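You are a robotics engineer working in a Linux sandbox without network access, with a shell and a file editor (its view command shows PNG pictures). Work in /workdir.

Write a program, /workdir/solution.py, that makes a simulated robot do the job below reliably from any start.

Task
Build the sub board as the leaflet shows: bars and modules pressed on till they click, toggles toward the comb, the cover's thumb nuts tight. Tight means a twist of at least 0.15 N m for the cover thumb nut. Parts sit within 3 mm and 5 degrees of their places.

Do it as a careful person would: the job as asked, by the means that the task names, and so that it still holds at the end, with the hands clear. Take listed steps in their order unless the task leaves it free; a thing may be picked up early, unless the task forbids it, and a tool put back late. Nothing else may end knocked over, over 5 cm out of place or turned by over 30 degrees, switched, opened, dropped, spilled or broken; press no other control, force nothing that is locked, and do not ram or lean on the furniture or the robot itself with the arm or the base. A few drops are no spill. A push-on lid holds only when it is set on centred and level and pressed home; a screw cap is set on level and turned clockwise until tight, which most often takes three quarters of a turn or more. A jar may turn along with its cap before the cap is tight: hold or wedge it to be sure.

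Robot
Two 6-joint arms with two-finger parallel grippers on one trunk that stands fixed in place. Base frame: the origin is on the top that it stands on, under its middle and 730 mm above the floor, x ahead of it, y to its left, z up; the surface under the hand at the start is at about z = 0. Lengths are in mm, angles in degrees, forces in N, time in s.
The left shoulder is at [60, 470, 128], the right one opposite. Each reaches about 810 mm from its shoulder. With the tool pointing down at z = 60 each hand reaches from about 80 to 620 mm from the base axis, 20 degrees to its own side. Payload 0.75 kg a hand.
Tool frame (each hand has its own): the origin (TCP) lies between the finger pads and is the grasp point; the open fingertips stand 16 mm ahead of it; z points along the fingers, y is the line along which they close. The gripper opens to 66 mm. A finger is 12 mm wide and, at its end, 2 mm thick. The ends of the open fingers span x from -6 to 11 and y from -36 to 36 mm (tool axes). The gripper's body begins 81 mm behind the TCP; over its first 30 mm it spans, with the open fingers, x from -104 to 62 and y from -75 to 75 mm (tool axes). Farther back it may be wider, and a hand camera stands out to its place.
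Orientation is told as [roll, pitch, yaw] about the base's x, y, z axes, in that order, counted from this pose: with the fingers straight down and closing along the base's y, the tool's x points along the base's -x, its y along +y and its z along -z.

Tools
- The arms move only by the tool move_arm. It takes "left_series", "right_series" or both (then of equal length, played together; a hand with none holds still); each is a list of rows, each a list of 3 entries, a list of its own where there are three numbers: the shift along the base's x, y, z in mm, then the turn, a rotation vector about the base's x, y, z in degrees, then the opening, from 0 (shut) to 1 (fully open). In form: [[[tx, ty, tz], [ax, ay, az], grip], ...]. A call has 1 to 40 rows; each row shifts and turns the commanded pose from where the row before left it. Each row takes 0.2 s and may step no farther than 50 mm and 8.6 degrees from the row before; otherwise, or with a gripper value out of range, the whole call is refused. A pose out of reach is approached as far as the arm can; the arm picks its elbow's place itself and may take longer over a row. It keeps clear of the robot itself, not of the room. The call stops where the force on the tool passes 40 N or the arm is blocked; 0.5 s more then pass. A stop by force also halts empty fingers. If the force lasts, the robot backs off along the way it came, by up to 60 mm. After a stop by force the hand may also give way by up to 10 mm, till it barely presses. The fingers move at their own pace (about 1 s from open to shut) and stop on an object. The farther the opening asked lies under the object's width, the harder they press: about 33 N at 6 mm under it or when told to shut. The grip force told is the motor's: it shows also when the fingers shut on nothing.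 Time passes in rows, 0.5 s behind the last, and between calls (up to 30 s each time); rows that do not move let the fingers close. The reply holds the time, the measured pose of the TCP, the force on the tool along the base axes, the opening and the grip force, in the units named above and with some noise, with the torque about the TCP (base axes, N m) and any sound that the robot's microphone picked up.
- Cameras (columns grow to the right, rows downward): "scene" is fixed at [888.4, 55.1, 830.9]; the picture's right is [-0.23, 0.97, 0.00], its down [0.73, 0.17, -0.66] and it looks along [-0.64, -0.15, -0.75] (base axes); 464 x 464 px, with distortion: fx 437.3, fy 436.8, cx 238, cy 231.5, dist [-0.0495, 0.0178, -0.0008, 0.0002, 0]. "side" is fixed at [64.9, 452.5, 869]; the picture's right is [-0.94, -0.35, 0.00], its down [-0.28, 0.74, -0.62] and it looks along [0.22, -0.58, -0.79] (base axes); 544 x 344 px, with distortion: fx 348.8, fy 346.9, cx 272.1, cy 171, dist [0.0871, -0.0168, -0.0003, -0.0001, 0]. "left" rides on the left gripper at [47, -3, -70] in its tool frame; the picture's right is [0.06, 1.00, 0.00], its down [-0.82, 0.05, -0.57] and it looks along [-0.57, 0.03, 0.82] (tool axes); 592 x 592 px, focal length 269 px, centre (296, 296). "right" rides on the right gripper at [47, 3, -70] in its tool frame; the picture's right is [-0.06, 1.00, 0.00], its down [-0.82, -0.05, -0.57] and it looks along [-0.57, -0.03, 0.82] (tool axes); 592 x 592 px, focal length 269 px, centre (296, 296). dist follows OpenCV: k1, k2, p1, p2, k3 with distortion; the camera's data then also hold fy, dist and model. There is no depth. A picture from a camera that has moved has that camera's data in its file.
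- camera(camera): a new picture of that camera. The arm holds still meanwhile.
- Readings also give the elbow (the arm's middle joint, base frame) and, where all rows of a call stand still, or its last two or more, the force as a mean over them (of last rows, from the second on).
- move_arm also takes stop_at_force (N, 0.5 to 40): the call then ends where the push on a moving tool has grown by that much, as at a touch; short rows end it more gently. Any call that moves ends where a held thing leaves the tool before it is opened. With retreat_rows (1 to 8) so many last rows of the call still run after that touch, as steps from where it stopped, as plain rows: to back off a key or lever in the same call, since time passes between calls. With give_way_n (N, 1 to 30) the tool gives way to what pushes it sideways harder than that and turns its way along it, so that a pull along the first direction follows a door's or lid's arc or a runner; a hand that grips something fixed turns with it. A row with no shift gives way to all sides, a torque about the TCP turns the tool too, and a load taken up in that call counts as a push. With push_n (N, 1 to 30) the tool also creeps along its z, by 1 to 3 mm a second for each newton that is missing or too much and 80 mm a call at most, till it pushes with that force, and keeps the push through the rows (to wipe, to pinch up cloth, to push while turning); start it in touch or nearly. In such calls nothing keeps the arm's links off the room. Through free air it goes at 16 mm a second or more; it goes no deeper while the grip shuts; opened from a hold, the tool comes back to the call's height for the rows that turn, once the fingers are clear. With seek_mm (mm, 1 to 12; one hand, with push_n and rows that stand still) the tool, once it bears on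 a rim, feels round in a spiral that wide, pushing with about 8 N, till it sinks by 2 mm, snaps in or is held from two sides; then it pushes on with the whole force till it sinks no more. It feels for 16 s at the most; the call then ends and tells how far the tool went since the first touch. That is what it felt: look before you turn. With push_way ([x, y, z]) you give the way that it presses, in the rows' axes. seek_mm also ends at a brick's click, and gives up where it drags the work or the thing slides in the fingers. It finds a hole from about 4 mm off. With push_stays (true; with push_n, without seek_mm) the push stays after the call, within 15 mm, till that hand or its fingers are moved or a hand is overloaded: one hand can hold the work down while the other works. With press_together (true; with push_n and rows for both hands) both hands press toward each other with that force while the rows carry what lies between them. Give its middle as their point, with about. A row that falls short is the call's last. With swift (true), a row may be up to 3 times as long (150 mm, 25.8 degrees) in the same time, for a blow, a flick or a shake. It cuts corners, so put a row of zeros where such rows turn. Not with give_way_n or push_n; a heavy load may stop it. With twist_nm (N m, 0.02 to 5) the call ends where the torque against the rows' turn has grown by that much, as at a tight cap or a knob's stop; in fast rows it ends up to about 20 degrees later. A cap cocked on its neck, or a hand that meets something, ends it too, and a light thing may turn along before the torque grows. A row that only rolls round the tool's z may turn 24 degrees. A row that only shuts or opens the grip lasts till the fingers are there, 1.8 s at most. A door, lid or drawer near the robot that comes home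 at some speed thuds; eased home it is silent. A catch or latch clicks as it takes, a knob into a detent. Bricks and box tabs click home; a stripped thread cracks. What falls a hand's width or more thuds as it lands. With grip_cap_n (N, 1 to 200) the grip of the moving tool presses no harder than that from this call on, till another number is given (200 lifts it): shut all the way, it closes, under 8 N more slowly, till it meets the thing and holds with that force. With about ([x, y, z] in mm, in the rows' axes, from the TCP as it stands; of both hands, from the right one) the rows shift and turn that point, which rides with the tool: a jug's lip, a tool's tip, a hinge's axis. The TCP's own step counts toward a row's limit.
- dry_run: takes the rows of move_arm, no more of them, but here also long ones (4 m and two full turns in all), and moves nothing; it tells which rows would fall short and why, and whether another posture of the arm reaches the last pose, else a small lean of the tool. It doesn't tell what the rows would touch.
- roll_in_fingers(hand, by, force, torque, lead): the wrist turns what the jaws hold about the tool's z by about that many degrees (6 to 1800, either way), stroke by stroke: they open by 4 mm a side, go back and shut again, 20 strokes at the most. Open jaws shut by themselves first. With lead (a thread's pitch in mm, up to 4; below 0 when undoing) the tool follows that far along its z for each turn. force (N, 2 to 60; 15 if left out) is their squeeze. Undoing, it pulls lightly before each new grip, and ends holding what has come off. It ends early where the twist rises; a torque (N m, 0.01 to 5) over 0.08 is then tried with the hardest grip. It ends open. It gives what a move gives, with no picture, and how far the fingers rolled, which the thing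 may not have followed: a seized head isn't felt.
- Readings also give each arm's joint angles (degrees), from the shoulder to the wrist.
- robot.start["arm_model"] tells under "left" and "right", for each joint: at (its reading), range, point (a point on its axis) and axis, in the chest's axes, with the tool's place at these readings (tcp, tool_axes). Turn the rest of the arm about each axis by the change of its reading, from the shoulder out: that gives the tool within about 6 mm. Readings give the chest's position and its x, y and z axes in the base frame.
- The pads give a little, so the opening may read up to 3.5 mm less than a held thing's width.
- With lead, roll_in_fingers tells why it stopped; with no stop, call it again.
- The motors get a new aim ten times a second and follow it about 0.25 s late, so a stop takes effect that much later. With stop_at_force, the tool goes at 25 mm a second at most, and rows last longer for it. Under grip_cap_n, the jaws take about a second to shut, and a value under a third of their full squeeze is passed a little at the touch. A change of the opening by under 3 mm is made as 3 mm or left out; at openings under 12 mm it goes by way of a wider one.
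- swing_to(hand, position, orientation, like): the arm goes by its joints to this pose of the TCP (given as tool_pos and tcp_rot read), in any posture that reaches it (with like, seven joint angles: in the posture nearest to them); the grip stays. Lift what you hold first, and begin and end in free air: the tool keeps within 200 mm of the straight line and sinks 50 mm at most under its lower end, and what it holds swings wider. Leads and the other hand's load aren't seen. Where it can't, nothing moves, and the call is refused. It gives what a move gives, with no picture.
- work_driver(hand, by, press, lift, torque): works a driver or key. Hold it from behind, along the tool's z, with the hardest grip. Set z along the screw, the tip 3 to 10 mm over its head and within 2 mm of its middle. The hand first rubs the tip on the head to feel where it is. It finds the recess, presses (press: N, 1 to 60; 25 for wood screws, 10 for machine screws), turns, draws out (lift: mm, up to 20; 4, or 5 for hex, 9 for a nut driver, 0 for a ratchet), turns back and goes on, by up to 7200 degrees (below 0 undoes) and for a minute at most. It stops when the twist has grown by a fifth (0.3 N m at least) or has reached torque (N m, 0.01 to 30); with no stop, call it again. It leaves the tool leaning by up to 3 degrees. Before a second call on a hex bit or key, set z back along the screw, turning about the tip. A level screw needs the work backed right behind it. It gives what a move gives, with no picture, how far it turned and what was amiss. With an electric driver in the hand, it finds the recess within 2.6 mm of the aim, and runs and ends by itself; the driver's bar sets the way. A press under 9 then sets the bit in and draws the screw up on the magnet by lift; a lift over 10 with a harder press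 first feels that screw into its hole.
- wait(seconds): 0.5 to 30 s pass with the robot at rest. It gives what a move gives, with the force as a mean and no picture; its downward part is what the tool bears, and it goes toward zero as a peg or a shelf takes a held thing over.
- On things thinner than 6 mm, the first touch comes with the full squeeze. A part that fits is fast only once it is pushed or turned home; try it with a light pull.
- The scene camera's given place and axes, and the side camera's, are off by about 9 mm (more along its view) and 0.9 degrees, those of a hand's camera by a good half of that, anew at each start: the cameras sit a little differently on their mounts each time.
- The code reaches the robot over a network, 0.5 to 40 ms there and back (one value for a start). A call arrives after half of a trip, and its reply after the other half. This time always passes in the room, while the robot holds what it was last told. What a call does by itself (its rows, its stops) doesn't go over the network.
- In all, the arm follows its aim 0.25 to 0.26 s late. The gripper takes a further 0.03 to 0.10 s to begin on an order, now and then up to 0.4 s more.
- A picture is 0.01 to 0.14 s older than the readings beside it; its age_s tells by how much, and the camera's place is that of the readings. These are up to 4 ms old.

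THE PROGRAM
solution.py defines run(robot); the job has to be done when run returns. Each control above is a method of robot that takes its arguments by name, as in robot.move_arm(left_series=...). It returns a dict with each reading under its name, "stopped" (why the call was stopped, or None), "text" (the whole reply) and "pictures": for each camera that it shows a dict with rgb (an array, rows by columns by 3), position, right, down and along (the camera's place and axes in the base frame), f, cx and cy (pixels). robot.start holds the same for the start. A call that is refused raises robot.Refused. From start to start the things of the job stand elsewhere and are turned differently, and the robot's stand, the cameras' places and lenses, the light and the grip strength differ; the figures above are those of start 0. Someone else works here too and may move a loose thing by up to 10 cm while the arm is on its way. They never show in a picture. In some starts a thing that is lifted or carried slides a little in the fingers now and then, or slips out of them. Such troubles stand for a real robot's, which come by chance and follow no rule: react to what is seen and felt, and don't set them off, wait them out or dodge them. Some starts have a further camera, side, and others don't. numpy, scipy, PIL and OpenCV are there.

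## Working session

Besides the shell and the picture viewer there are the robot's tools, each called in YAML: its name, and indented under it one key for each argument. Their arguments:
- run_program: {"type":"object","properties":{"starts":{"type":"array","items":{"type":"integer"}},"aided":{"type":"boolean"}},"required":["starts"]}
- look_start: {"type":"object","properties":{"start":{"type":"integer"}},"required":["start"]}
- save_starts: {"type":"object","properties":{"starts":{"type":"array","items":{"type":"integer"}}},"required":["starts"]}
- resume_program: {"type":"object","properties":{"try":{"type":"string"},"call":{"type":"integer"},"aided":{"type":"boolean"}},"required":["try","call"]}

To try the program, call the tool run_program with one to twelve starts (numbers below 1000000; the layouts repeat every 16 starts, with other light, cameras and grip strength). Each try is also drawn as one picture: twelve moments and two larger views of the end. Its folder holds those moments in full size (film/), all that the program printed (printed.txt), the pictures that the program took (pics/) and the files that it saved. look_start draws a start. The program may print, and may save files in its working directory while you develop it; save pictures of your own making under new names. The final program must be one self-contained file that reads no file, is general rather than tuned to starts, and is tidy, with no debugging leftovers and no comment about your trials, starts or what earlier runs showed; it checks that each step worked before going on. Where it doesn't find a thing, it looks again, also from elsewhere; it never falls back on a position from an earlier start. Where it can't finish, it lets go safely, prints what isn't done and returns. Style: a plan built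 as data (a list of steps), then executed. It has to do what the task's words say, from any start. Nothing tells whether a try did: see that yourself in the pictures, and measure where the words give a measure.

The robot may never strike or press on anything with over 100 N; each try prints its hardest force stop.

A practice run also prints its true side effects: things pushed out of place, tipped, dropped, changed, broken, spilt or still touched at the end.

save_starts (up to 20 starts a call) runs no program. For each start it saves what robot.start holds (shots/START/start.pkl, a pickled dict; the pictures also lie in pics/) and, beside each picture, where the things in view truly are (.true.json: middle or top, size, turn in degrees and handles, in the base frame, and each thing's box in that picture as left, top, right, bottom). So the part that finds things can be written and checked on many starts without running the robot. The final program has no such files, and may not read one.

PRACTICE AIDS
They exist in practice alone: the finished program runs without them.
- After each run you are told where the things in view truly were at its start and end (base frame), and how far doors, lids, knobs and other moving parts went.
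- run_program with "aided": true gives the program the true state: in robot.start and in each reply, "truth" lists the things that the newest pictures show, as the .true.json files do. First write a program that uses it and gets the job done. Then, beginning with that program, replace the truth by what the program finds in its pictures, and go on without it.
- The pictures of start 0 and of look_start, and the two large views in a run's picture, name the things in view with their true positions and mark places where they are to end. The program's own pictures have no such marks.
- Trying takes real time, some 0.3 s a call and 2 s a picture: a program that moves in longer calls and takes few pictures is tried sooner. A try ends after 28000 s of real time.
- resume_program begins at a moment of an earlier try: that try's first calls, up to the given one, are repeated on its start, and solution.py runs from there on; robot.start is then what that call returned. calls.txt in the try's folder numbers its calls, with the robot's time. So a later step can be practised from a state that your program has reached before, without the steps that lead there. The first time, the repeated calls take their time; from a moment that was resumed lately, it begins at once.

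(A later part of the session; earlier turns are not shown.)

```bash
cd /workdir/dev; sed -n 296,337p src/40_arm.py; cat src/60_bench.py
```

```text
        view.frame = camera
        fit = fit_camera(view, marks, scene, spread, 8000 if rough else 600, 5 if rough else 2)
        if fit.score > (0.5 if rough else 0.4) and fit.support > (150 if rough else 25):
            self.calibration.correct(rates, spread, offset(view.frame, camera), fit.spread)
            view.located = True
        else:
            view.frame = camera
        return fit

    def find_mount(self, views):
        """Finds how the camera sits on the gripper, from the fingers in views of known opening."""
        def measure(frame, wide):
            groups = []
            for view, opening in views:
                view.frame = frame
                groups.append(finger_edges(view, opening))
            return measure_edges(groups, wide, -1)

        start = nominal_mount(self.side)
        self.mount, fit = fit_frame(start, doubt((3, 3, 7), 0.45, start[:3, :3]), measure, 8000, 5)
        return fit.score


def nominal_mount(side):
    sign = 1 if side == 'right' else -1
    along = unit((-0.572, -0.035 * sign, 0.82))
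    down = unit(np.cross(along, (-0.06 * sign, 1, 0)))
    return pose((47.4, 3 * sign, -70), np.c_[np.cross(down, along), down, along])


def finger_edges(view, opening):
    points, ahead, weight = [], [], []
    for first, second, start, end, count, worth in FINGER_LINES:
        a, b = FINGER_CORNERS[first], FINGER_CORNERS[second]
        points.append(a + np.linspace(start, end, count)[:, None] * (b - a))
        ahead.append(points[-1] + unit(b - a))
        weight += [worth] * count
    points, ahead = both_fingers(np.vstack(points), opening), both_fingers(np.vstack(ahead), opening)
    seen = view.inside(view.project(points)[0], 4)
    edges = Edges(points[seen], (ahead - points)[seen], np.zeros(seen.sum(), int), np.zeros((seen.sum(), 3)),
                  np.tile(weight, 2)[seen])
    return view, edges.points, edges.tangents, edges, view.eye
# ----------------------------------------------------------------------------------------------
# The bench: both arms, and what is known of the things between them
# ----------------------------------------------------------------------------------------------
class Trouble(Exception):
    pass


def upright(x, y, z, yaw=0.0, pitch=0.0):
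    return pose((x, y, z), turn(yaw * Z) @ turn(pitch * Y) @ FINGERS_DOWN)


PARKING = {'left': upright(260, 400, 260), 'right': upright(300, -480, 260)}
SURVEY = {'left': [(250, 70, -30), (300, 210, 0), (470, 170, 0)],
          'right': [(260, -120, 0), (440, -80, 0), (400, -360, 0), (200, -480, 0), (160, -260, 0)]}
SWEEP = [(240, -290), (220, -490), (150, -330), (150, -130), (440, -200), (440, -20), (400, -440), (450, 180),
         (300, 200), (140, 120), (290, -90), (320, 370)]
SIGHT = unit((-0.2, 0, 1))
TALLEST = 95


class Bench:
    def __init__(self, robot, parts):
        self.robot, self.parts = robot, parts
        self.leaflet = LEAFLET.moved(LEAFLET.frame)
        base = self.place_overview(robot.start['pictures']['scene'])
        self.arms = {side: Arm(robot, side, base) for side in ('left', 'right')}
        self.table, self.stand = Body('table', TABLE, base), Body('stand', STAND, base)
        for arm in self.arms.values():
            arm.restate_command()

    def nested(self):
        return [part.moved(part.nest) for part in self.parts if part.nest is not None]

    def place_overview(self, picture):
        """Finds the kit in the fixed camera's picture. Gives the robot's base in the kit's frame."""
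        given = pose(picture['position'], np.c_[picture['right'], picture['down'], picture['along']])
        view, marks = View(picture, given), [CASE, BOARD] + self.nested()
        spread, fits = doubt((9, 9, 16), 0.9, given[:3, :3]), []
        for shift in (0, -45, 45, -90, 90):
            view.frame = shifted(given, shift * Y)
            fits.append((fit_camera(view, marks, marks, spread + doubt((8, 16, 0), 0), 3000, 4).score, view.frame))
        self.overview = max(fits, key=lambda fit: fit[0])[1]
        centre = pose((CASE_X, CASE_Y, BOARD_TOP))
        lever = np.eye(6)
        lever[:3, 3:] = RAD * np.cross(np.eye(3), centre[:3, 3] - given[:3, 3]).T
        slide = doubt((10, 60, 0), (0, 0, 0.5))
        step = slide @ np.linalg.solve(slide + lever @ spread @ lever.T,
                                       offset(self.overview @ inverse(given) @ centre, centre))
        return nudged(centre, step) @ inverse(centre)

    def bodies(self, *without):
        parts = [part for part in self.parts if part.frame is not None and part not in without]
        return [CASE, BOARD, self.leaflet, self.stand] + parts

    def relief(self, *without):
        bodies = self.bodies(*without, *(arm.held for arm in self.arms.values()))
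        return Relief([body for body in bodies if body is not self.stand])

    def use(self, arm):
        """Clears the other arm out of the way."""
        for other in self.arms.values():
            if other is not arm:
                self.park(other)

    def travel(self, arm, goal):
        """Takes the arm through the air to the tool frame goal."""
        load = None if arm.held is None else carry(arm.in_hand, arm.held.shape.points[::3])
        far = np.linalg.norm((goal - arm.tool())[:2, 3]) > 90
        relief = self.relief()
        if far:
            np.maximum(relief.heights, TALLEST, out=relief.heights)
        gap, legs = air_way(arm, arm.calibration.joints(goal), relief, load)
        dbg('travel', arm.side, gap, goal[:3, 3]) if gap < 22 else None
        through = not legs or arm.follow(legs)
        if through and arm.guessing:
            arm.restate_command()
        return through

    def park(self, arm):
        if not arm.parked:
            self.travel(arm, PARKING[arm.side])
            arm.parked = True

    def viewpoint(self, arm, point, distance, yaw=None, earlier=()):
        """A tool frame from which the camera looks down on the point, unlike the earlier views."""
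        outward = unit((point - carry(arm.calibration.base_frame(), arm.shoulder)) * (1, 1, 0))
        axes = np.array([turn(lean * np.cross(outward, Z)) @ turn(degrees * Z) @ FINGERS_DOWN
                         for lean in range(-10, 41, 5) for degrees in (range(0, 360, 30) if yaw is None else [yaw])])
        sights = axes @ SIGHT
        tools = pose(point - distance * sights - axes @ arm.mount[:3, 3], axes)
        joints = arm.calibration.rough_joints(tools)
        room = joint_room(joints)
        cost = (angle(sights, -Z) / 20) ** 2 + 6 * np.exp(-room / 8) + np.abs(joints - arm.joints).max(1) / 100
        for camera in earlier:
            cost += 4 * np.exp(-angle(sights, point - camera[:3, 3]) / 18) + np.exp(-angle(axes[..., 1], camera[:3, 0]) / 40)
        cost[(room < 4) | (self.relief().hand_gap(tools, FULL_OPENING, (12, 12, 24)) < 12)] = np.inf
        return tools[cost.argmin()] if np.isfinite(cost.min()) else None

    def look(self, arm):
        """A view from where the arm is, placed by the kit and by what is seated in it."""
        view = arm.picture()
        if arm.held is not None:
            arm.held.frame = arm.tool() @ arm.in_hand
        marks = [CASE, BOARD] + [part for part in self.parts if part.seated]
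        arm.locate(view, marks, self.bodies() + [self.table])
        return view

    def look_at(self, arm, point, distance, yaw=None, earlier=()):
        """A list that holds a view of the point, or none where the arm cannot get one."""
        tool = self.viewpoint(arm, np.array(point, float), distance, yaw, earlier)
        if tool is None:
            return []
        self.use(arm)
        self.travel(arm, tool)
        return [self.look(arm)]

    def survey(self):
        """Calibrates both arms and finds the parts."""
        views, nested = [], self.nested()
        for side, arm in self.arms.items():
            other = self.arms['left' if side == 'right' else 'right']
            if abs(other.tool()[1, 3]) < 300:
                self.park(other)
            for number, (x, y, yaw) in enumerate(SURVEY[side]):
                tool = self.viewpoint(arm, np.array([x, y, BOARD_TOP], float), 270, yaw)
                if tool is None:
                    continue
                self.travel(arm, tool)
                if number == 0:
                    arm.find_mount([(View(self.robot.start['pictures'][side], None), FULL_OPENING),
                                    (arm.picture(), arm.opening)])
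                views.append(arm.picture())
                arm.locate(views[-1], [CASE, BOARD] + nested, [CASE, BOARD] + nested)
        base = self.arms['right'].calibration.base_frame()
        self.table, self.stand = self.table.moved(base), self.stand.moved(base)
        search_all(self.parts, [view for view in views if view.located], self.bodies() + [self.table])

    def examine(self, part, views):
        """Fits the part anew to the views, or looks about in the last one. Tells whether it is there."""
        scene, relief = self.bodies(part) + [self.table], self.relief(part)
        evidence = [Evidence(view, scene) for view in views]
        finds = [confirm(part, frame, evidence, scene, relief, doubt(2.5, 5))
                 for frame in look_alikes(part, relief)]
        find = max(finds, key=lambda find: find.worth)
        right, area = evidence[-1].likeness(skin_of(part.shape), find.frame[None])
        dbg('examine', part.name, [(round(f.fill, 2), round(f.fit.score, 2)) for f in finds], right / (area + 1e-9), offset(find.frame, part.frame))
        if find.worth < BELIEVED - 0.2 or right[0] < -0.2 * area[0]:
            del views[:-1]
            find = search(part, evidence[-1:], scene, relief, part.middle(), 130)
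            dbg('local search', find and (find.fill, find.fit.score, carry(find.frame, part.shape.middle)))
        part.last_seen = part.middle()
        part.frame = find and find.frame
        return find is not None

    def seek(self, part):
        """Looks for a part whose place is unknown: where it was last, then all over, nearer each time."""
        places = [] if part.last_seen is None else [(*part.last_seen[:2], distance) for distance in (190, 280)]
        places += [(x, y, distance) for distance in (200, 290) for x, y in SWEEP]
        for x, y, distance in places:
            arm = self.arms['left' if y > 20 else 'right']
            if arm.grip < 1:
                arm.set_opening(FULL_OPENING)
            views = self.look_at(arm, (x, y, BOARD_TOP), distance)
            views += self.look_at(arm, (x, y, BOARD_TOP), distance, earlier=[view.frame for view in views])
            search_all([other for other in self.parts if other.frame is None], views, self.bodies() + [self.table])
            dbg('seek', part.name, x, y, part.frame is not None)
            if part.frame is not None:
                return
        raise Trouble('it is nowhere to be seen')

    def check_hand(self, arm, view, spread):
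        """Fits the held part to the view, and so learns how it sits in the fingers."""
        part, tool = arm.held, view.frame @ inverse(arm.mount)
        frame, fit = fit_body([view], part.moved(tool @ arm.in_hand), self.bodies(part) + [self.table],
                              doubt(*spread, tool[:3, :3]), 1500)
        dbg('in hand', part.name, fit.score, fit.support, offset(inverse(tool) @ frame, arm.in_hand), np.sqrt(np.diag(fit.spread)))
        if fit.score > 0.35:
            arm.in_hand = inverse(tool) @ frame
        part.frame = arm.tool() @ arm.in_hand
        return fit.score > 0.35
```

```bash
cd /workdir/dev; cat src/65_hands.py src/70_job.py; cat debug.py hooks.py
```

```text
# ----------------------------------------------------------------------------------------------
# Taking a part up and setting it down
# ----------------------------------------------------------------------------------------------
FIRST_GRIP = ((1.5, 0.4, 1.5), (1.0, 4.0, 1.0))
SAME_GRIP = ((1.2, 0.2, 1.2), (0.5, 2.5, 0.5))
LOOSE_GRIP = ((5, 0.5, 5), (1.0, 12.0, 1.0))


def hover_over(relief, tool):
    """The lowest frame above tool at which the open hand is well clear."""
    frames = shifted(tool, np.arange(30, 150, 5.0)[:, None] * Z)
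    return frames[np.argmax(relief.hand_gap(frames, FULL_OPENING, (12, 12, 24)) > 8)]


def widest_opening(relief, tool, width):
    """How far the fingers may be open about a part of this width at the tool frame."""
    openings = np.minimum(width + 2 * np.array([11, 8, 6, APPROACH_GAP - 1, 2.5]), FULL_OPENING)
    free = relief.hand_gap(np.array([tool] * len(openings)), openings) > 0
    return openings[np.argmax(free) if free.any() else -2]


def centred(in_hand, pinch):
    """How a part sits once the fingers have squared it up between them."""
    point, axis = carry(in_hand, pinch.point), in_hand[:3, :3] @ pinch.axis
    axes = swing(axis, np.sign(axis[1]) * Y) @ in_hand[:3, :3]
    return pose(point * (1, 0, 1) - axes @ pinch.point, axes)


def approach(bench, part, leg):
    """Looks closely at the part and brings the open hand over it. Tells whether it lies as the leg expects."""
    arm, planned = leg.arm, part.frame
    bench.use(arm)
    if arm.grip < 1:
        arm.set_opening(FULL_OPENING)
    hover = hover_over(bench.relief(), part.frame @ leg.grasp)
    views = bench.look_at(arm, part.middle(), 130 + part.shape.radius, earlier=[hover @ arm.mount])
    bench.travel(arm, hover)
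    views.append(bench.look(arm))
    return bench.examine(part, views) and difference(part.kind, part.frame[None], planned)[0] < 8


def pick(bench, part, leg):
    """Grips the part and lifts it. Tells whether it is in the hand."""
    arm, grasp = leg.arm, part.frame @ leg.grasp
    hover = hover_over(bench.relief(), grasp)
    arm.set_opening(widest_opening(bench.relief(part), grasp, leg.pinch.width))
    arm.move(shifted(grasp, 18 * Z), 15)
    arm.move(grasp, 8, touch=True)
    dbg('descent', arm.miss(grasp), arm.force)
    if arm.miss(grasp)[2] > -4:
        arm.learn(np.ones(6, bool), 0.15)
        arm.settle(grasp, 1.3, 3)
        before = arm.tool()
        arm.set_opening(0)
        dbg('grip', arm.opening, leg.pinch.width, arm.miss(grasp), offset(arm.tool(), before))
        if abs(arm.opening + 1 - leg.pinch.width) < 4:
            arm.held, arm.in_hand = part, centred(inverse(arm.tool()) @ part.frame, leg.pinch)
        else:
            arm.set_opening(widest_opening(bench.relief(part), grasp, max(arm.opening, leg.pinch.width)))
    arm.move(hover, 12)
    return arm.held is not None and still_held(bench, arm, FIRST_GRIP)


def let_go(bench, arm):
    """Opens the fingers about the held part and rises."""
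    part, tool = arm.held, arm.tool()
    arm.move(tool, 6, touch=True)
    arm.set_opening(widest_opening(bench.relief(part), tool, arm.opening + 1))
    arm.held, part.frame = None, tool @ arm.in_hand
    arm.move(hover_over(bench.relief(), tool), 12)


def still_held(bench, arm, spread=SAME_GRIP):
    """Looks at the held part anew. Where it has left the fingers, its place becomes unknown."""
    part = arm.held
    if arm.opening > 3:
        view = bench.look(arm)
        if not bench.check_hand(arm, view, spread):
            bench.check_hand(arm, view, LOOSE_GRIP)
        return True
    part.last_seen, part.frame, arm.held = arm.tool()[:3, 3], None, None
    return False


def set_down(bench, arm, target):
    """Stands the held part at target."""
    bench.travel(arm, shifted(target @ inverse(arm.in_hand), 30 * Z))
    if not still_held(bench, arm):
        return
    part, tool = arm.held, target @ inverse(arm.in_hand)
    arm.move(shifted(tool, 12 * Z), 10)
    for depth in (2.5, 5, 8):
        arm.move(shifted(tool, -depth * Z), 4, touch=True)
        dbg('set down', arm.miss(tool), arm.force)
        if arm.miss(tool)[2] > -0.7:
            break
    let_go(bench, arm)
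    part.frame = target


# ----------------------------------------------------------------------------------------------
# Seating a part
# ----------------------------------------------------------------------------------------------
def line_up(arm, tool, point, height):
    """Brings the point of the tool straight over where it lies at the frame tool, by about this height."""
    goal = shifted(tool, height * Z)
    for attempt in range(7):
        miss = arm.miss(goal, point)
        if np.abs(miss[:2]).max() < 0.35 + 0.07 * attempt and np.abs(miss[3:]).max() < 0.7 and -4 < miss[2] < 2:
            break
        arm.move(shifted(goal, np.clip(-miss[2] - 1, -1, 2.5) * Z), 4)
    dbg('lined up', attempt, arm.miss(goal, point))


def press(arm, tool, point, newtons):
    """Bears down in small steps, straight over the frame tool, till a click or this force."""
    arm.clicked = False
    for _ in range(14):
        if arm.clicked or arm.force[2] > newtons or arm.miss(tool, point)[2] > 5:
            break
        through = arm.bear(tool, point, 3.5)
        dbg('  bear', arm.miss(tool, point), arm.force, arm.commanded() - arm.joints, arm.clicked)
        if not through:
            break


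def seat(bench, arm, goal, seating):
    """Lowers the held part into its seat, and presses it there. Tells whether it felt right."""
    def tool(height=0.0, shift=np.zeros(3)):
        return shifted(goal, height * Z + shift) @ inverse(arm.in_hand)

    part, aside = arm.held, seating.aside * Y
    bench.travel(arm, tool(seating.clear + 12, aside))
    if not still_held(bench, arm):
        return False
    if seating.aside:
        arm.settle(tool(seating.clear + 6, aside), 1.5, 2)
    arm.move(tool(seating.drop + 11, aside), 12)
    for shift in seating.shifts:
        if not still_held(bench, arm):
            return False
        point, shift = arm.in_hand[:3, 3], np.array([*shift, 0])
        line_up(arm, tool(0, shift), point, seating.drop + 3.5)
        arm.move(tool(seating.drop - 5, shift), 3, touch=True)
        dbg('sunk', arm.miss(tool(), point), arm.force)
        if seating.drop > 7 and arm.miss(tool(), point)[2] > 2 - seating.drop:
            arm.move(tool(-1, shift), 6, touch=True)
            dbg('lowered', arm.miss(tool(), point), arm.force)
        press(arm, tool(0, shift), (0, 0, TIP), seating.force)
        still_held(bench, arm)
        dbg('by vision', offset(part.frame, goal))
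        home = arm.clicked if seating.clicks else part.frame[2, 3] - goal[2, 3] < seating.slack
        if home:
            return True
        arm.move(tool(seating.drop + 9), 8)
    return False
# ----------------------------------------------------------------------------------------------
# The job, as the leaflet shows it
# ----------------------------------------------------------------------------------------------
MODULES = [('main switch', 2, 'red', ()), ('earth leakage breaker', 2, 'black', (-9,)),
           ('twenty five amp breaker', 1, 'yellow', (0,)), ('first twenty amp breaker', 1, 'blue', (0,)),
           ('second twenty amp breaker', 1, 'blue', (0,)), ('ten amp breaker', 1, 'orange', (0,)),
           ('six amp breaker', 1, 'green', (0,)), ('blank module', 1, None, ())]
module = functools.cache(module)


def make_parts():
    parts = [Part(name, module(*looks), (x, y, BOARD_TOP)) for (name, *looks), (x, y, _) in zip(MODULES, MODULE_NESTS)]
    parts += [Part('sub board cover', cover(), (408, -373, BOARD_TOP)), Part('earth bar', bar('green')),
              Part('neutral bar', bar('blue')), Part('comb busbar', comb())]
    kind = entry()
    parts += [Part(f'cable entry {k}', kind) for k in range(3)]
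    kind = nut()
    parts += [Part(f'cover thumb nut {k}', kind) for k in range(2)]
    return parts


Step = namedtuple('Step', 'name goal seating')
Seating = namedtuple('Seating', 'clear drop aside force clicks slack shifts')
ACROSS = [(0, 0), (0.6, 0), (-0.6, 0), (1.2, 0), (-1.2, 0)]
AROUND = [(0, 0), (0.7, 0.7), (-0.7, -0.7), (0.7, -0.7), (-0.7, 0.7), (0, 0)]


def make_plan():
    plan = [Step('cable entry', pose((376.6, CASE_Y + y, z)), Seating(30, WALL_TOP - z, 0, 10, False, 2.5, AROUND))
            for y, z in ((55, 24), (0, 26.8), (-55, 24))]
    plan += [Step(name, pose((CASE_X + 60, CASE_Y + y, FLOOR)), Seating(12, 4.6, 0, 32, True, 2, AROUND))
             for name, y in (('earth bar', 43), ('neutral bar', -43))]
    edge = CASE_Y + 5 * SLOT
    for name, poles, colour, _ in MODULES:
        plan.append(Step(name.replace('first ', '').replace('second ', ''), pose((CASE_X, edge - SLOT * poles / 2, MODULE_FOOT)),
                         Seating(80, 5.2 if colour else 19.1, -3, 32, True, 2, ACROSS)))
        edge -= SLOT * poles
    plan.append(Step('comb busbar', pose((253.5, CASE_Y - SLOT, 60.7)), Seating(42, 9.8, 0, 12, False, 2.5, AROUND)))
    plan.append(Step('sub board cover', pose((CASE_X, CASE_Y, 47.5)), Seating(56, 11, 0, 8, False, 4, AROUND)))
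    plan += [Step('cover thumb nut', pose((*stud, 90)), Seating(16, 7.5, 0, 5, False, 9, AROUND)) for stud in STUDS]
    return plan


def choose(bench, step, barred):
    """The part that the step calls for, and the first leg of its route; or another part that is in its way."""
    parts = [part for part in bench.parts if step.name in part.name and not part.seated]
    if all(part.frame is None for part in parts):
        bench.seek(parts[0])
    arms = list(bench.arms.values())
    routes = [(*plan_route(part, step.goal, arms, bench.relief(part), barred), part)
              for part in parts if part.frame is not None]
    leg, cost, part = min(routes, key=lambda route: route[1])
    if leg is None:
        others = [other for other in bench.parts if other.frame is not None and not other.seated and other is not part]
        for other in sorted(others, key=lambda other: np.linalg.norm(other.middle() - part.middle()))[:3]:
            if plan_route(part, step.goal, arms, bench.relief(part, other))[0] is not None:
                leg, cost = plan_route(other, None, arms, bench.relief(other), barred)
                if leg is not None:
                    return other, leg
    return part, leg


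def carry_out(bench, step):
    barred = []
    for _ in range(14):
        part, leg = choose(bench, step, barred)
        if leg is None:
            raise Trouble('there is no way to take hold of it')
        dbg('LEG', part.name, leg.arm.side, leg.pinch.point, leg.final, leg.target[:3, 3], angle((part.frame @ leg.grasp)[:3, 2], -Z))
        if not approach(bench, part, leg):
            continue
        tool = part.frame @ leg.grasp
        if not pick(bench, part, leg):
            barred.append((leg.arm.side, tool))
        elif not leg.final:
            set_down(bench, leg.arm, leg.target)
        elif seat(bench, leg.arm, leg.target, step.seating):
            if 'nut' in step.name:
                tighten(bench, leg.arm)
            else:
                let_go(bench, leg.arm)
            leg.arm.set_opening(FULL_OPENING)
            views = [bench.look(leg.arm)]
            frame, fit = fit_body(views, part.moved(leg.target), bench.bodies(part), doubt(1.5, 2))
            dbg('RESULT', part.name, fit.score, offset(frame, leg.target), truth_of(part.name))
            part.frame, part.seated = frame, True
            return
        elif leg.arm.held is not None:
            raise Trouble('it does not go in')
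    raise Trouble('it would not come to its place')


def tighten(bench, arm):
    for _ in range(3):
        reply = arm.call('roll_in_fingers', hand=arm.side, by=1800, force=15, torque=0.25, lead=1.0)
        dbg('roll', arm.tool()[:3, 3], said(reply))
        if reply['stopped']:
            break
    arm.assume_command()
    arm.grip = arm.opening / FULL_OPENING
    arm.held = None
    arm.move(shifted(arm.tool(), 40 * Z))


def run(robot):
    bench, plan = Bench(robot, make_parts()), make_plan()
    bench.survey()
    for step in plan:
        carry_out(bench, step)
        checkpoint(bench, step)
    for arm in bench.arms.values():
        bench.park(arm)

# ======================= DEV ONLY =======================
import pickle, traceback, time
np.set_printoptions(precision=2, suppress=True, linewidth=200)
class Recorder:
    def __init__(s, robot):
        s._r = robot; s.start = robot.start; s.Refused = robot.Refused; s.log = [('start', {}, s._pack(robot.start))]
    def _pack(s, r):
        r = dict(r); r['pictures'] = {k: dict(p, rgb=cv2.imencode('.jpg', np.asarray(p['rgb']), [1, 98, cv2.IMWRITE_JPEG_SAMPLING_FACTOR, cv2.IMWRITE_JPEG_SAMPLING_FACTOR_444])[1]) for k, p in r.get('pictures', {}).items()}
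        return r
    def __getattr__(s, name):
        def f(**kw):
            r = getattr(s._r, name)(**kw); s.log.append((name, kw, s._pack(r))); return r
        return f
REC = None
_LOG = []
def dbg(*a):
    _LOG.append(f'[{len(REC.log) - 1 if REC else 0}] ' + ' '.join(f'{x:.2f}' if isinstance(x, (float, np.floating)) else str(x) for x in a))
def run(robot):
    global REC
    REC = Recorder(robot); t = time.process_time()
    try: main(REC)
    except Exception: dbg(traceback.format_exc()); print(traceback.format_exc()[-600:])
    finally:
        dbg('cpu', time.process_time() - t); finish()
        pickle.dump(REC.log, open('replay.pkl', 'wb')); open('log.txt', 'w').write('\n'.join(_LOG) + '\n')
def said(r): return [l for l in r['text'].splitlines() if not l.startswith(('left','right','chest','time'))]
def truth_of(name): return [(t['centre'],t['yaw'],t['tilt']) for t in REC.log[-1][2].get('truth',[]) if t['name'] in name and 195<t['centre'][0]<385 and -260<t['centre'][1]<70]
VIEWS=[]
_look=Bench.look
def _look2(b,arm):
    v=_look(b,arm); VIEWS.append((arm.held and arm.held.name,len(REC.log)-1,arm.side,v.frame,v.blinds,{p.name:p.frame for p in b.parts},arm.mount,v.located))
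    if not v.located: dbg('NOT LOCATED')
    return v
Bench.look=_look2
_call=Arm.call
def _call2(a,control,**kw):
    r=_call(a,control,**kw); t=[l for l in said(r) if not l.startswith('stops so far')]
    if t and t!=['heard: snap'] and control!='roll_in_fingers': dbg('SAID',t)
    CMDS.append((len(REC.log)-1,a.side,a.command,a.joints,a.guessing))
    return r
Arm.call=_call2; CMDS=[]
STATES=[]
def checkpoint(b,step):
    STATES.append((len(REC.log)-1,step.name,pickle.dumps(({p.name:(p.frame,p.seated,p.last_seen) for p in b.parts},{s:(a.calibration.__dict__,a.lag.__dict__,{k:v for k,v in a.__dict__.items() if k not in('robot','calibration','lag','reply','held')}) for s,a in b.arms.items()},b.stand.frame))))
    dbg('CHECKPOINT',step.name)
def finish():
    pickle.dump(VIEWS,open('views.pkl','wb')); pickle.dump(STATES,open('states.pkl','wb')); pickle.dump(CMDS,open('cmds.pkl','wb'))
```

```bash
cd /workdir/dev; cat src/20_shapes.py
```

```text
# ----------------------------------------------------------------------------------------------
# The kit. Its frame has the table at z = 0, x away from the robot and y to the left.
# ----------------------------------------------------------------------------------------------
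BOARD_X, BOARD_Y, BOARD_TOP = (186, 509.5), (-513, 330.3), 15
CASE_X, CASE_Y = 288, -93
FLOOR, WALL_TOP, RAIL_TOP, POST_TOP, STUD_TOP = 18.9, 46.7, 26.2, 86.2, 97.5
SLOT = 18
MODULE_FOOT = 21
STUDS = [(CASE_X - 66, CASE_Y + 100), (CASE_X + 66, CASE_Y - 100)]
MODULE_NESTS = [(408, 197, 2), (408, 112, 2), (263, 152, 1), (263, 87, 1), (263, 277, 1), (408, 272, 1),
                (263, 215, 1), (448, 37, 1)]


def outward(middle, side, start, width):
    return middle + side * start, middle + side * (start + width)


def case_solids():
    x, y = CASE_X, CASE_Y
    near, far = outward(x, -1, 87.2, 2.8), outward(x, 1, 87.2, 2.8)
    solids = [box(around(x, 180), around(y, 234.7), (BOARD_TOP, FLOOR), 'case'),
              box(near, around(y, 234.7), (BOARD_TOP, WALL_TOP), 'case'),
              box(far, around(y, 234.7), (BOARD_TOP, 26.2), 'case'),
              box(around(x, 35), around(y, 181), (FLOOR, RAIL_TOP), 'steel')]
    for side, colour in ((1, 'green'), (-1, 'blue')):
        solids += [box(far, outward(y, side, 15, 25), (BOARD_TOP, WALL_TOP), 'case'),
                   box(far, outward(y, side, 70, 47.35), (BOARD_TOP, WALL_TOP), 'case'),
                   box(around(x, 180), outward(y, side, 114.55, 2.8), (BOARD_TOP, WALL_TOP), 'case'),
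                   box(around(x, 39.4), outward(y, side, 90.5, 8), (FLOOR, 40.1), 'grey'),
                   box(around(x + 60, 9), around(y + side * 43, 50), paint(FLOOR), colour),
                   box(around(x, 60), outward(y, side, 117.8, 8.5), (BOARD_TOP, 26.4), 'strip')]
        solids += [box(outward(x, side, 90.3, 8.5), around(y + 93 * k, 30), (BOARD_TOP, 26.4), 'strip')
                   for k in (-1, 0, 1)]
        for end in (1, -1):
            solids.append(box(around(x + 60, 19), outward(y + side * 43, end, 35.65, 1.9), (FLOOR, 23.5), 'case'))
            solids += [box(outward(x + 60, k, 7.6, 1.9), outward(y + side * 43, end, 20.1, 16), (FLOOR, 23.5),
                           'case') for k in (1, -1)]
    for stud in STUDS:
        solids += [rod(*stud, 12, (FLOOR, POST_TOP), 'white'), rod(*stud, 4.6, (POST_TOP, STUD_TOP), 'steel')]
    return solids


def board_solids():
    solids = [box(BOARD_X, BOARD_Y, (0, BOARD_TOP), 'board'),
              box((408, 444), around(-113, 7), (BOARD_TOP, 26.2), 'strip', sharp=False)]
    for side in (1, -1):
        solids += [box(around(x, 60), outward(y, side, 9 * poles + 0.2, 4.2), (BOARD_TOP, 22.4), 'strip')
                   for x, y, poles in MODULE_NESTS]
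        solids += [box(outward(223, side, 6.4, 3.6), around(-363 + 70 * k, 28), (BOARD_TOP, 20.6), 'strip')
                   for k in (-1, 0, 1)]
        solids.append(box(around(436, 16), around(-113 + side * 36, 7), (BOARD_TOP, 26.2), 'strip'))
    return solids


RAIL_LINES = [[(CASE_X + x, CASE_Y + k * SLOT, RAIL_TOP) for x in (-16.5, 16.5)] for k in range(-4, 5)]
CASE = Body('case', Shape(case_solids(), 3, RAIL_LINES), pose())
BOARD = Body('board', Shape(board_solids(), 4), pose())
LEAFLET = Body('leaflet', Shape([box((0, 3), (-310, 120), (0, 330), 'paper')], 8),
               pose((526.6, 0, 0), turn(27.5 * Y)))
TABLE = Shape([box((-200, 900), (-900, 900), (-20, 0), 'wood', sharp=False)], 50)
STAND = Shape([rod(0, 0, size, (0, top), 'grey', sharp=False) for size, top in ((104, 60), (50, 900))]
              + [rod(60, y, size, (0, top), 'dark', sharp=False)
                 for y in (470, -470) for size, top in ((220, 22), (140, 190))], 50)

# ----------------------------------------------------------------------------------------------
# The parts. Each has its origin under its middle and stands as it does in the finished board.
# rests: which of its directions may point down, and the cost of setting it down so (None: never).
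# pinches: where and along what the fingers may close on it. twins: the turns that leave it alike.
# ----------------------------------------------------------------------------------------------
Kind = namedtuple('Kind', 'shape rests pinches twins')
Pinch = namedtuple('Pinch', 'point axis width cost')
ONE_WAY, TWO_WAYS, ANY_WAY = ([pose(axes=turn(a * Z)) for a in range(0, 360, step)] for step in (360, 180, 30))


def module(poles, colour=None, holes=()):
    width, shoulder = SLOT * poles - 0.5, 49.3 if colour else 39.3
    solids = [box(82, width, (5.3, shoulder), 'case'), box(44.8, width, (shoulder, 71.3), 'case')]
    solids += [box(outward(0, side, 17.7, 23.3), width, (0, shoulder), 'case') for side in (1, -1)]
    if colour:
        solids += [box(40.6, width - 2.5, paint(71.3), colour),
                   box((-15.6, -8.1), width - 5.7, (71.3, 79), colour),
                   box((-8, 0.8), width - 6.2, paint(71.3 + PAINT), 'black')]
        solids += [rod(x, SLOT * (k - (poles - 1) / 2), 6.3, paint(shoulder), 'grey')
                   for x in (-27, 27) for k in range(poles)]
        solids += [box((-37, -32), around(y, 8.8), paint(shoulder), 'black') for y in holes]
    pinches = [Pinch((0, -1.0 * (poles == 1), 62), X, 45, 0), Pinch((0, 0, 58), Y, width, 3)]
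    pinches += [Pinch((x, 0, 26), Y, width, 4) for x in (-26, 26)]
    pinches += [Pinch((x, 0, shoulder / 2), Z, shoulder, 4) for x in (-32, 32)]
    rests = [(-Z, 0), (Y, 0), (-Y, 0), (X, None), (-X, None)]
    return Kind(Shape(solids, 2.5), rests, pinches, ONE_WAY if colour else TWO_WAYS)


def bar(colour):
    solids = [box(13.3, 69, (0, 19.6), colour), box(6.7, 63.4, (19.6, 25.4), 'brass')]
    solids += [rod(0, 9.04 * k, 5.1, paint(26.3), 'steel') for k in range(-3, 4)]
    pinches = [Pinch((0, 0, 13), X, 14, 0)] + [Pinch((x, y, 13), Z, 26, abs(y) / 6) for x in (-2, 2) for y in (0, -20, 20)]
    return Kind(Shape(solids, 2), [(-Z, 0), (X, 0), (Y, 3), (Z, None)], pinches, TWO_WAYS)


def entry():
    solids = [box(outward(0, side, 2.2, 3.15), 35.3, (0.1, 22.4), 'grey') for side in (1, -1)]
    solids.append(box(4.4, 29, (3.2, 22.4), 'grey'))
    pinches = [Pinch((0, 0, 15), X, 11, 0), Pinch((0, 0, 11.5), X, 11, 1)]
    pinches += [Pinch((x, 0, 11.5), Y, 36, 1) for x in (-2.8, 2.8)]
    return Kind(Shape(solids, 1.5), [(-Z, 0), (X, 0), (Z, None), (Y, None)], pinches, TWO_WAYS)


def comb():
    solids = [box(5.9, 103.7, (9.5, 22.6), 'grey'), box((-21.8, -2.95), 19.8, (9.5, 22.6), 'grey')]
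    solids += [box(3, around(SLOT * (k - 2.5), 6.7), (0, 9.5), 'copper') for k in range(6)]
    rests = [(unit((-0.43, 0, -0.9)), 0), (X, 0), (Z, 0), (unit((-0.9, 0, -0.43)), None)]
    return Kind(Shape(solids, 2), rests, [Pinch((-12, 0, 18.5), Y, 20, 0)] + [Pinch((0, y, 17), X, 6, 4) for y in (-24, 24)], ONE_WAY)


def cover():
    top, solids = (39.5, 42.4), []
    for side in (1, -1):
        solids += [box(outward(0, side, 87, 3), 235, (0, top[1]), 'white'),
                   box(180, outward(0, side, 114.5, 3), (0, top[1]), 'white'),
                   box(outward(0, side, 23.2, 66.8), 235, top, 'white'),
                   box(180, outward(0, side, 91.3, 26.2), top, 'white'),
                   box(around(side * 46, 10), 99, (top[1], 54.6), 'steel'),
                   rod(side * 66, -side * 100, 6.8, paint(top[1]), 'dark')]
    return Kind(Shape(solids, 4), [(-Z, 0)], [Pinch((x, 0, 49.5), X, 10, 0) for x in (-46, 46)], TWO_WAYS)


def nut():
    solids = [rod(0, 0, 24.9, (4, 16), 'gloss'), rod(0, 0, 15.9, (PAINT, 4), 'gloss'), rod(0, 0, 5.5, paint(0), 'dark')]
    pinches = [Pinch((0, 0, 10.5), X, 25, 0), Pinch((0, 0, 8.5), X, 25, 0.5)]
    return Kind(Shape(solids, 1.5), [(-Z, 0), (Y, 2), (Z, None)], pinches, ANY_WAY)


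class Part(Body):
    """A loose part. frame is None while its place is unknown."""

    def __init__(self, name, kind, nest=None):
        super().__init__(name, kind.shape)
        self.kind, self.seated, self.last_seen = kind, False, None
        self.nest = None if nest is None else pose(nest)


# ----------------------------------------------------------------------------------------------
# The gripper, in its tool frame. A finger's y counts from its inner face.
# ----------------------------------------------------------------------------------------------
FULL_OPENING = 66.0
TIP, PAD_X, PAD_DEPTH = 16.0, 2.5, 5.0
FINGER_CORNERS = np.array([(-1.58, -0.16, 15.36), (8.19, 0.29, 16.64), (-26.99, 6.97, -53.9), (16.41, 20.33, -25.94),
                           (1.46, 2.0, -2.68), (-17.8, 7.39, -55.95), (18.53, 6.26, -39.66)])
FINGER_LINES = [(0, 2, 0.03, 0.95, 24, 1.0), (0, 1, 0.2, 0.8, 4, 1.0), (1, 3, 0.04, 0.85, 20, 1.0),
                (4, 5, 0.05, 0.9, 12, 0.4), (1, 6, 0.1, 0.9, 8, 0.15)]
FINGER_HULL = np.vstack([FINGER_CORNERS[:4], FINGER_CORNERS[:2] + 2.5 * Y,
                         [(19, 28, -41), (-29, 8, -62), (-22, 12, -75), (-22, 30, -75), (-7, 32, -60),
                          (27, 6, -58), (23, 32, -60)]])
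HAND_BOXES = [box(48, 150, (-105, -78), 'black'), box((-104, -30), 50, (-135, -81), 'black'),
              box((24, 62), 36, (-100, -66), 'black'), box(60, 76, (-190, -105), 'black')]


def both_fingers(points, opening):
    return np.vstack([points * (1, side, 1) + (0, side * opening / 2, 0) for side in (1, -1)])


def finger_skin():
    """Points on the edges of a finger: close ones near its tip, and wider ones further up."""
    corners = FINGER_HULL
    pairs = [(0, 1), (0, 2), (1, 11), (4, 9), (5, 3), (3, 6), (4, 3), (6, 12), (9, 12), (2, 11)]
    points = np.vstack([np.linspace(corners[a], corners[b], int(np.linalg.norm(corners[a] - corners[b]) / 2.5) + 1)
                        for a, b in pairs])
    return points[points[:, 2] > -8], points[points[:, 2] <= -8][::3]


FINGER_END, FINGER_SHANK = finger_skin()
HAND_SKIN = np.vstack([lattice(solid, 18) for solid in HAND_BOXES])
# The robot keeps these balls off each arm's foot: x, y, the share of the opening that adds to y, z, and radius.
HAND_BALLS = np.array([(0, side * y, side * share, z, radius) for side in (1, -1)
                       for y, share, z, radius in ((0.5, 0.5, 0, 84.5), (9, 0.41, -52.5, 105))]
                      + [(-8, 0, 0, -170, 175), (-60, 0, 0, -107, 95.5)])
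ARM_FOOT = box((-53.5, 38.5), 52, (0, 44.5), 'dark')
```

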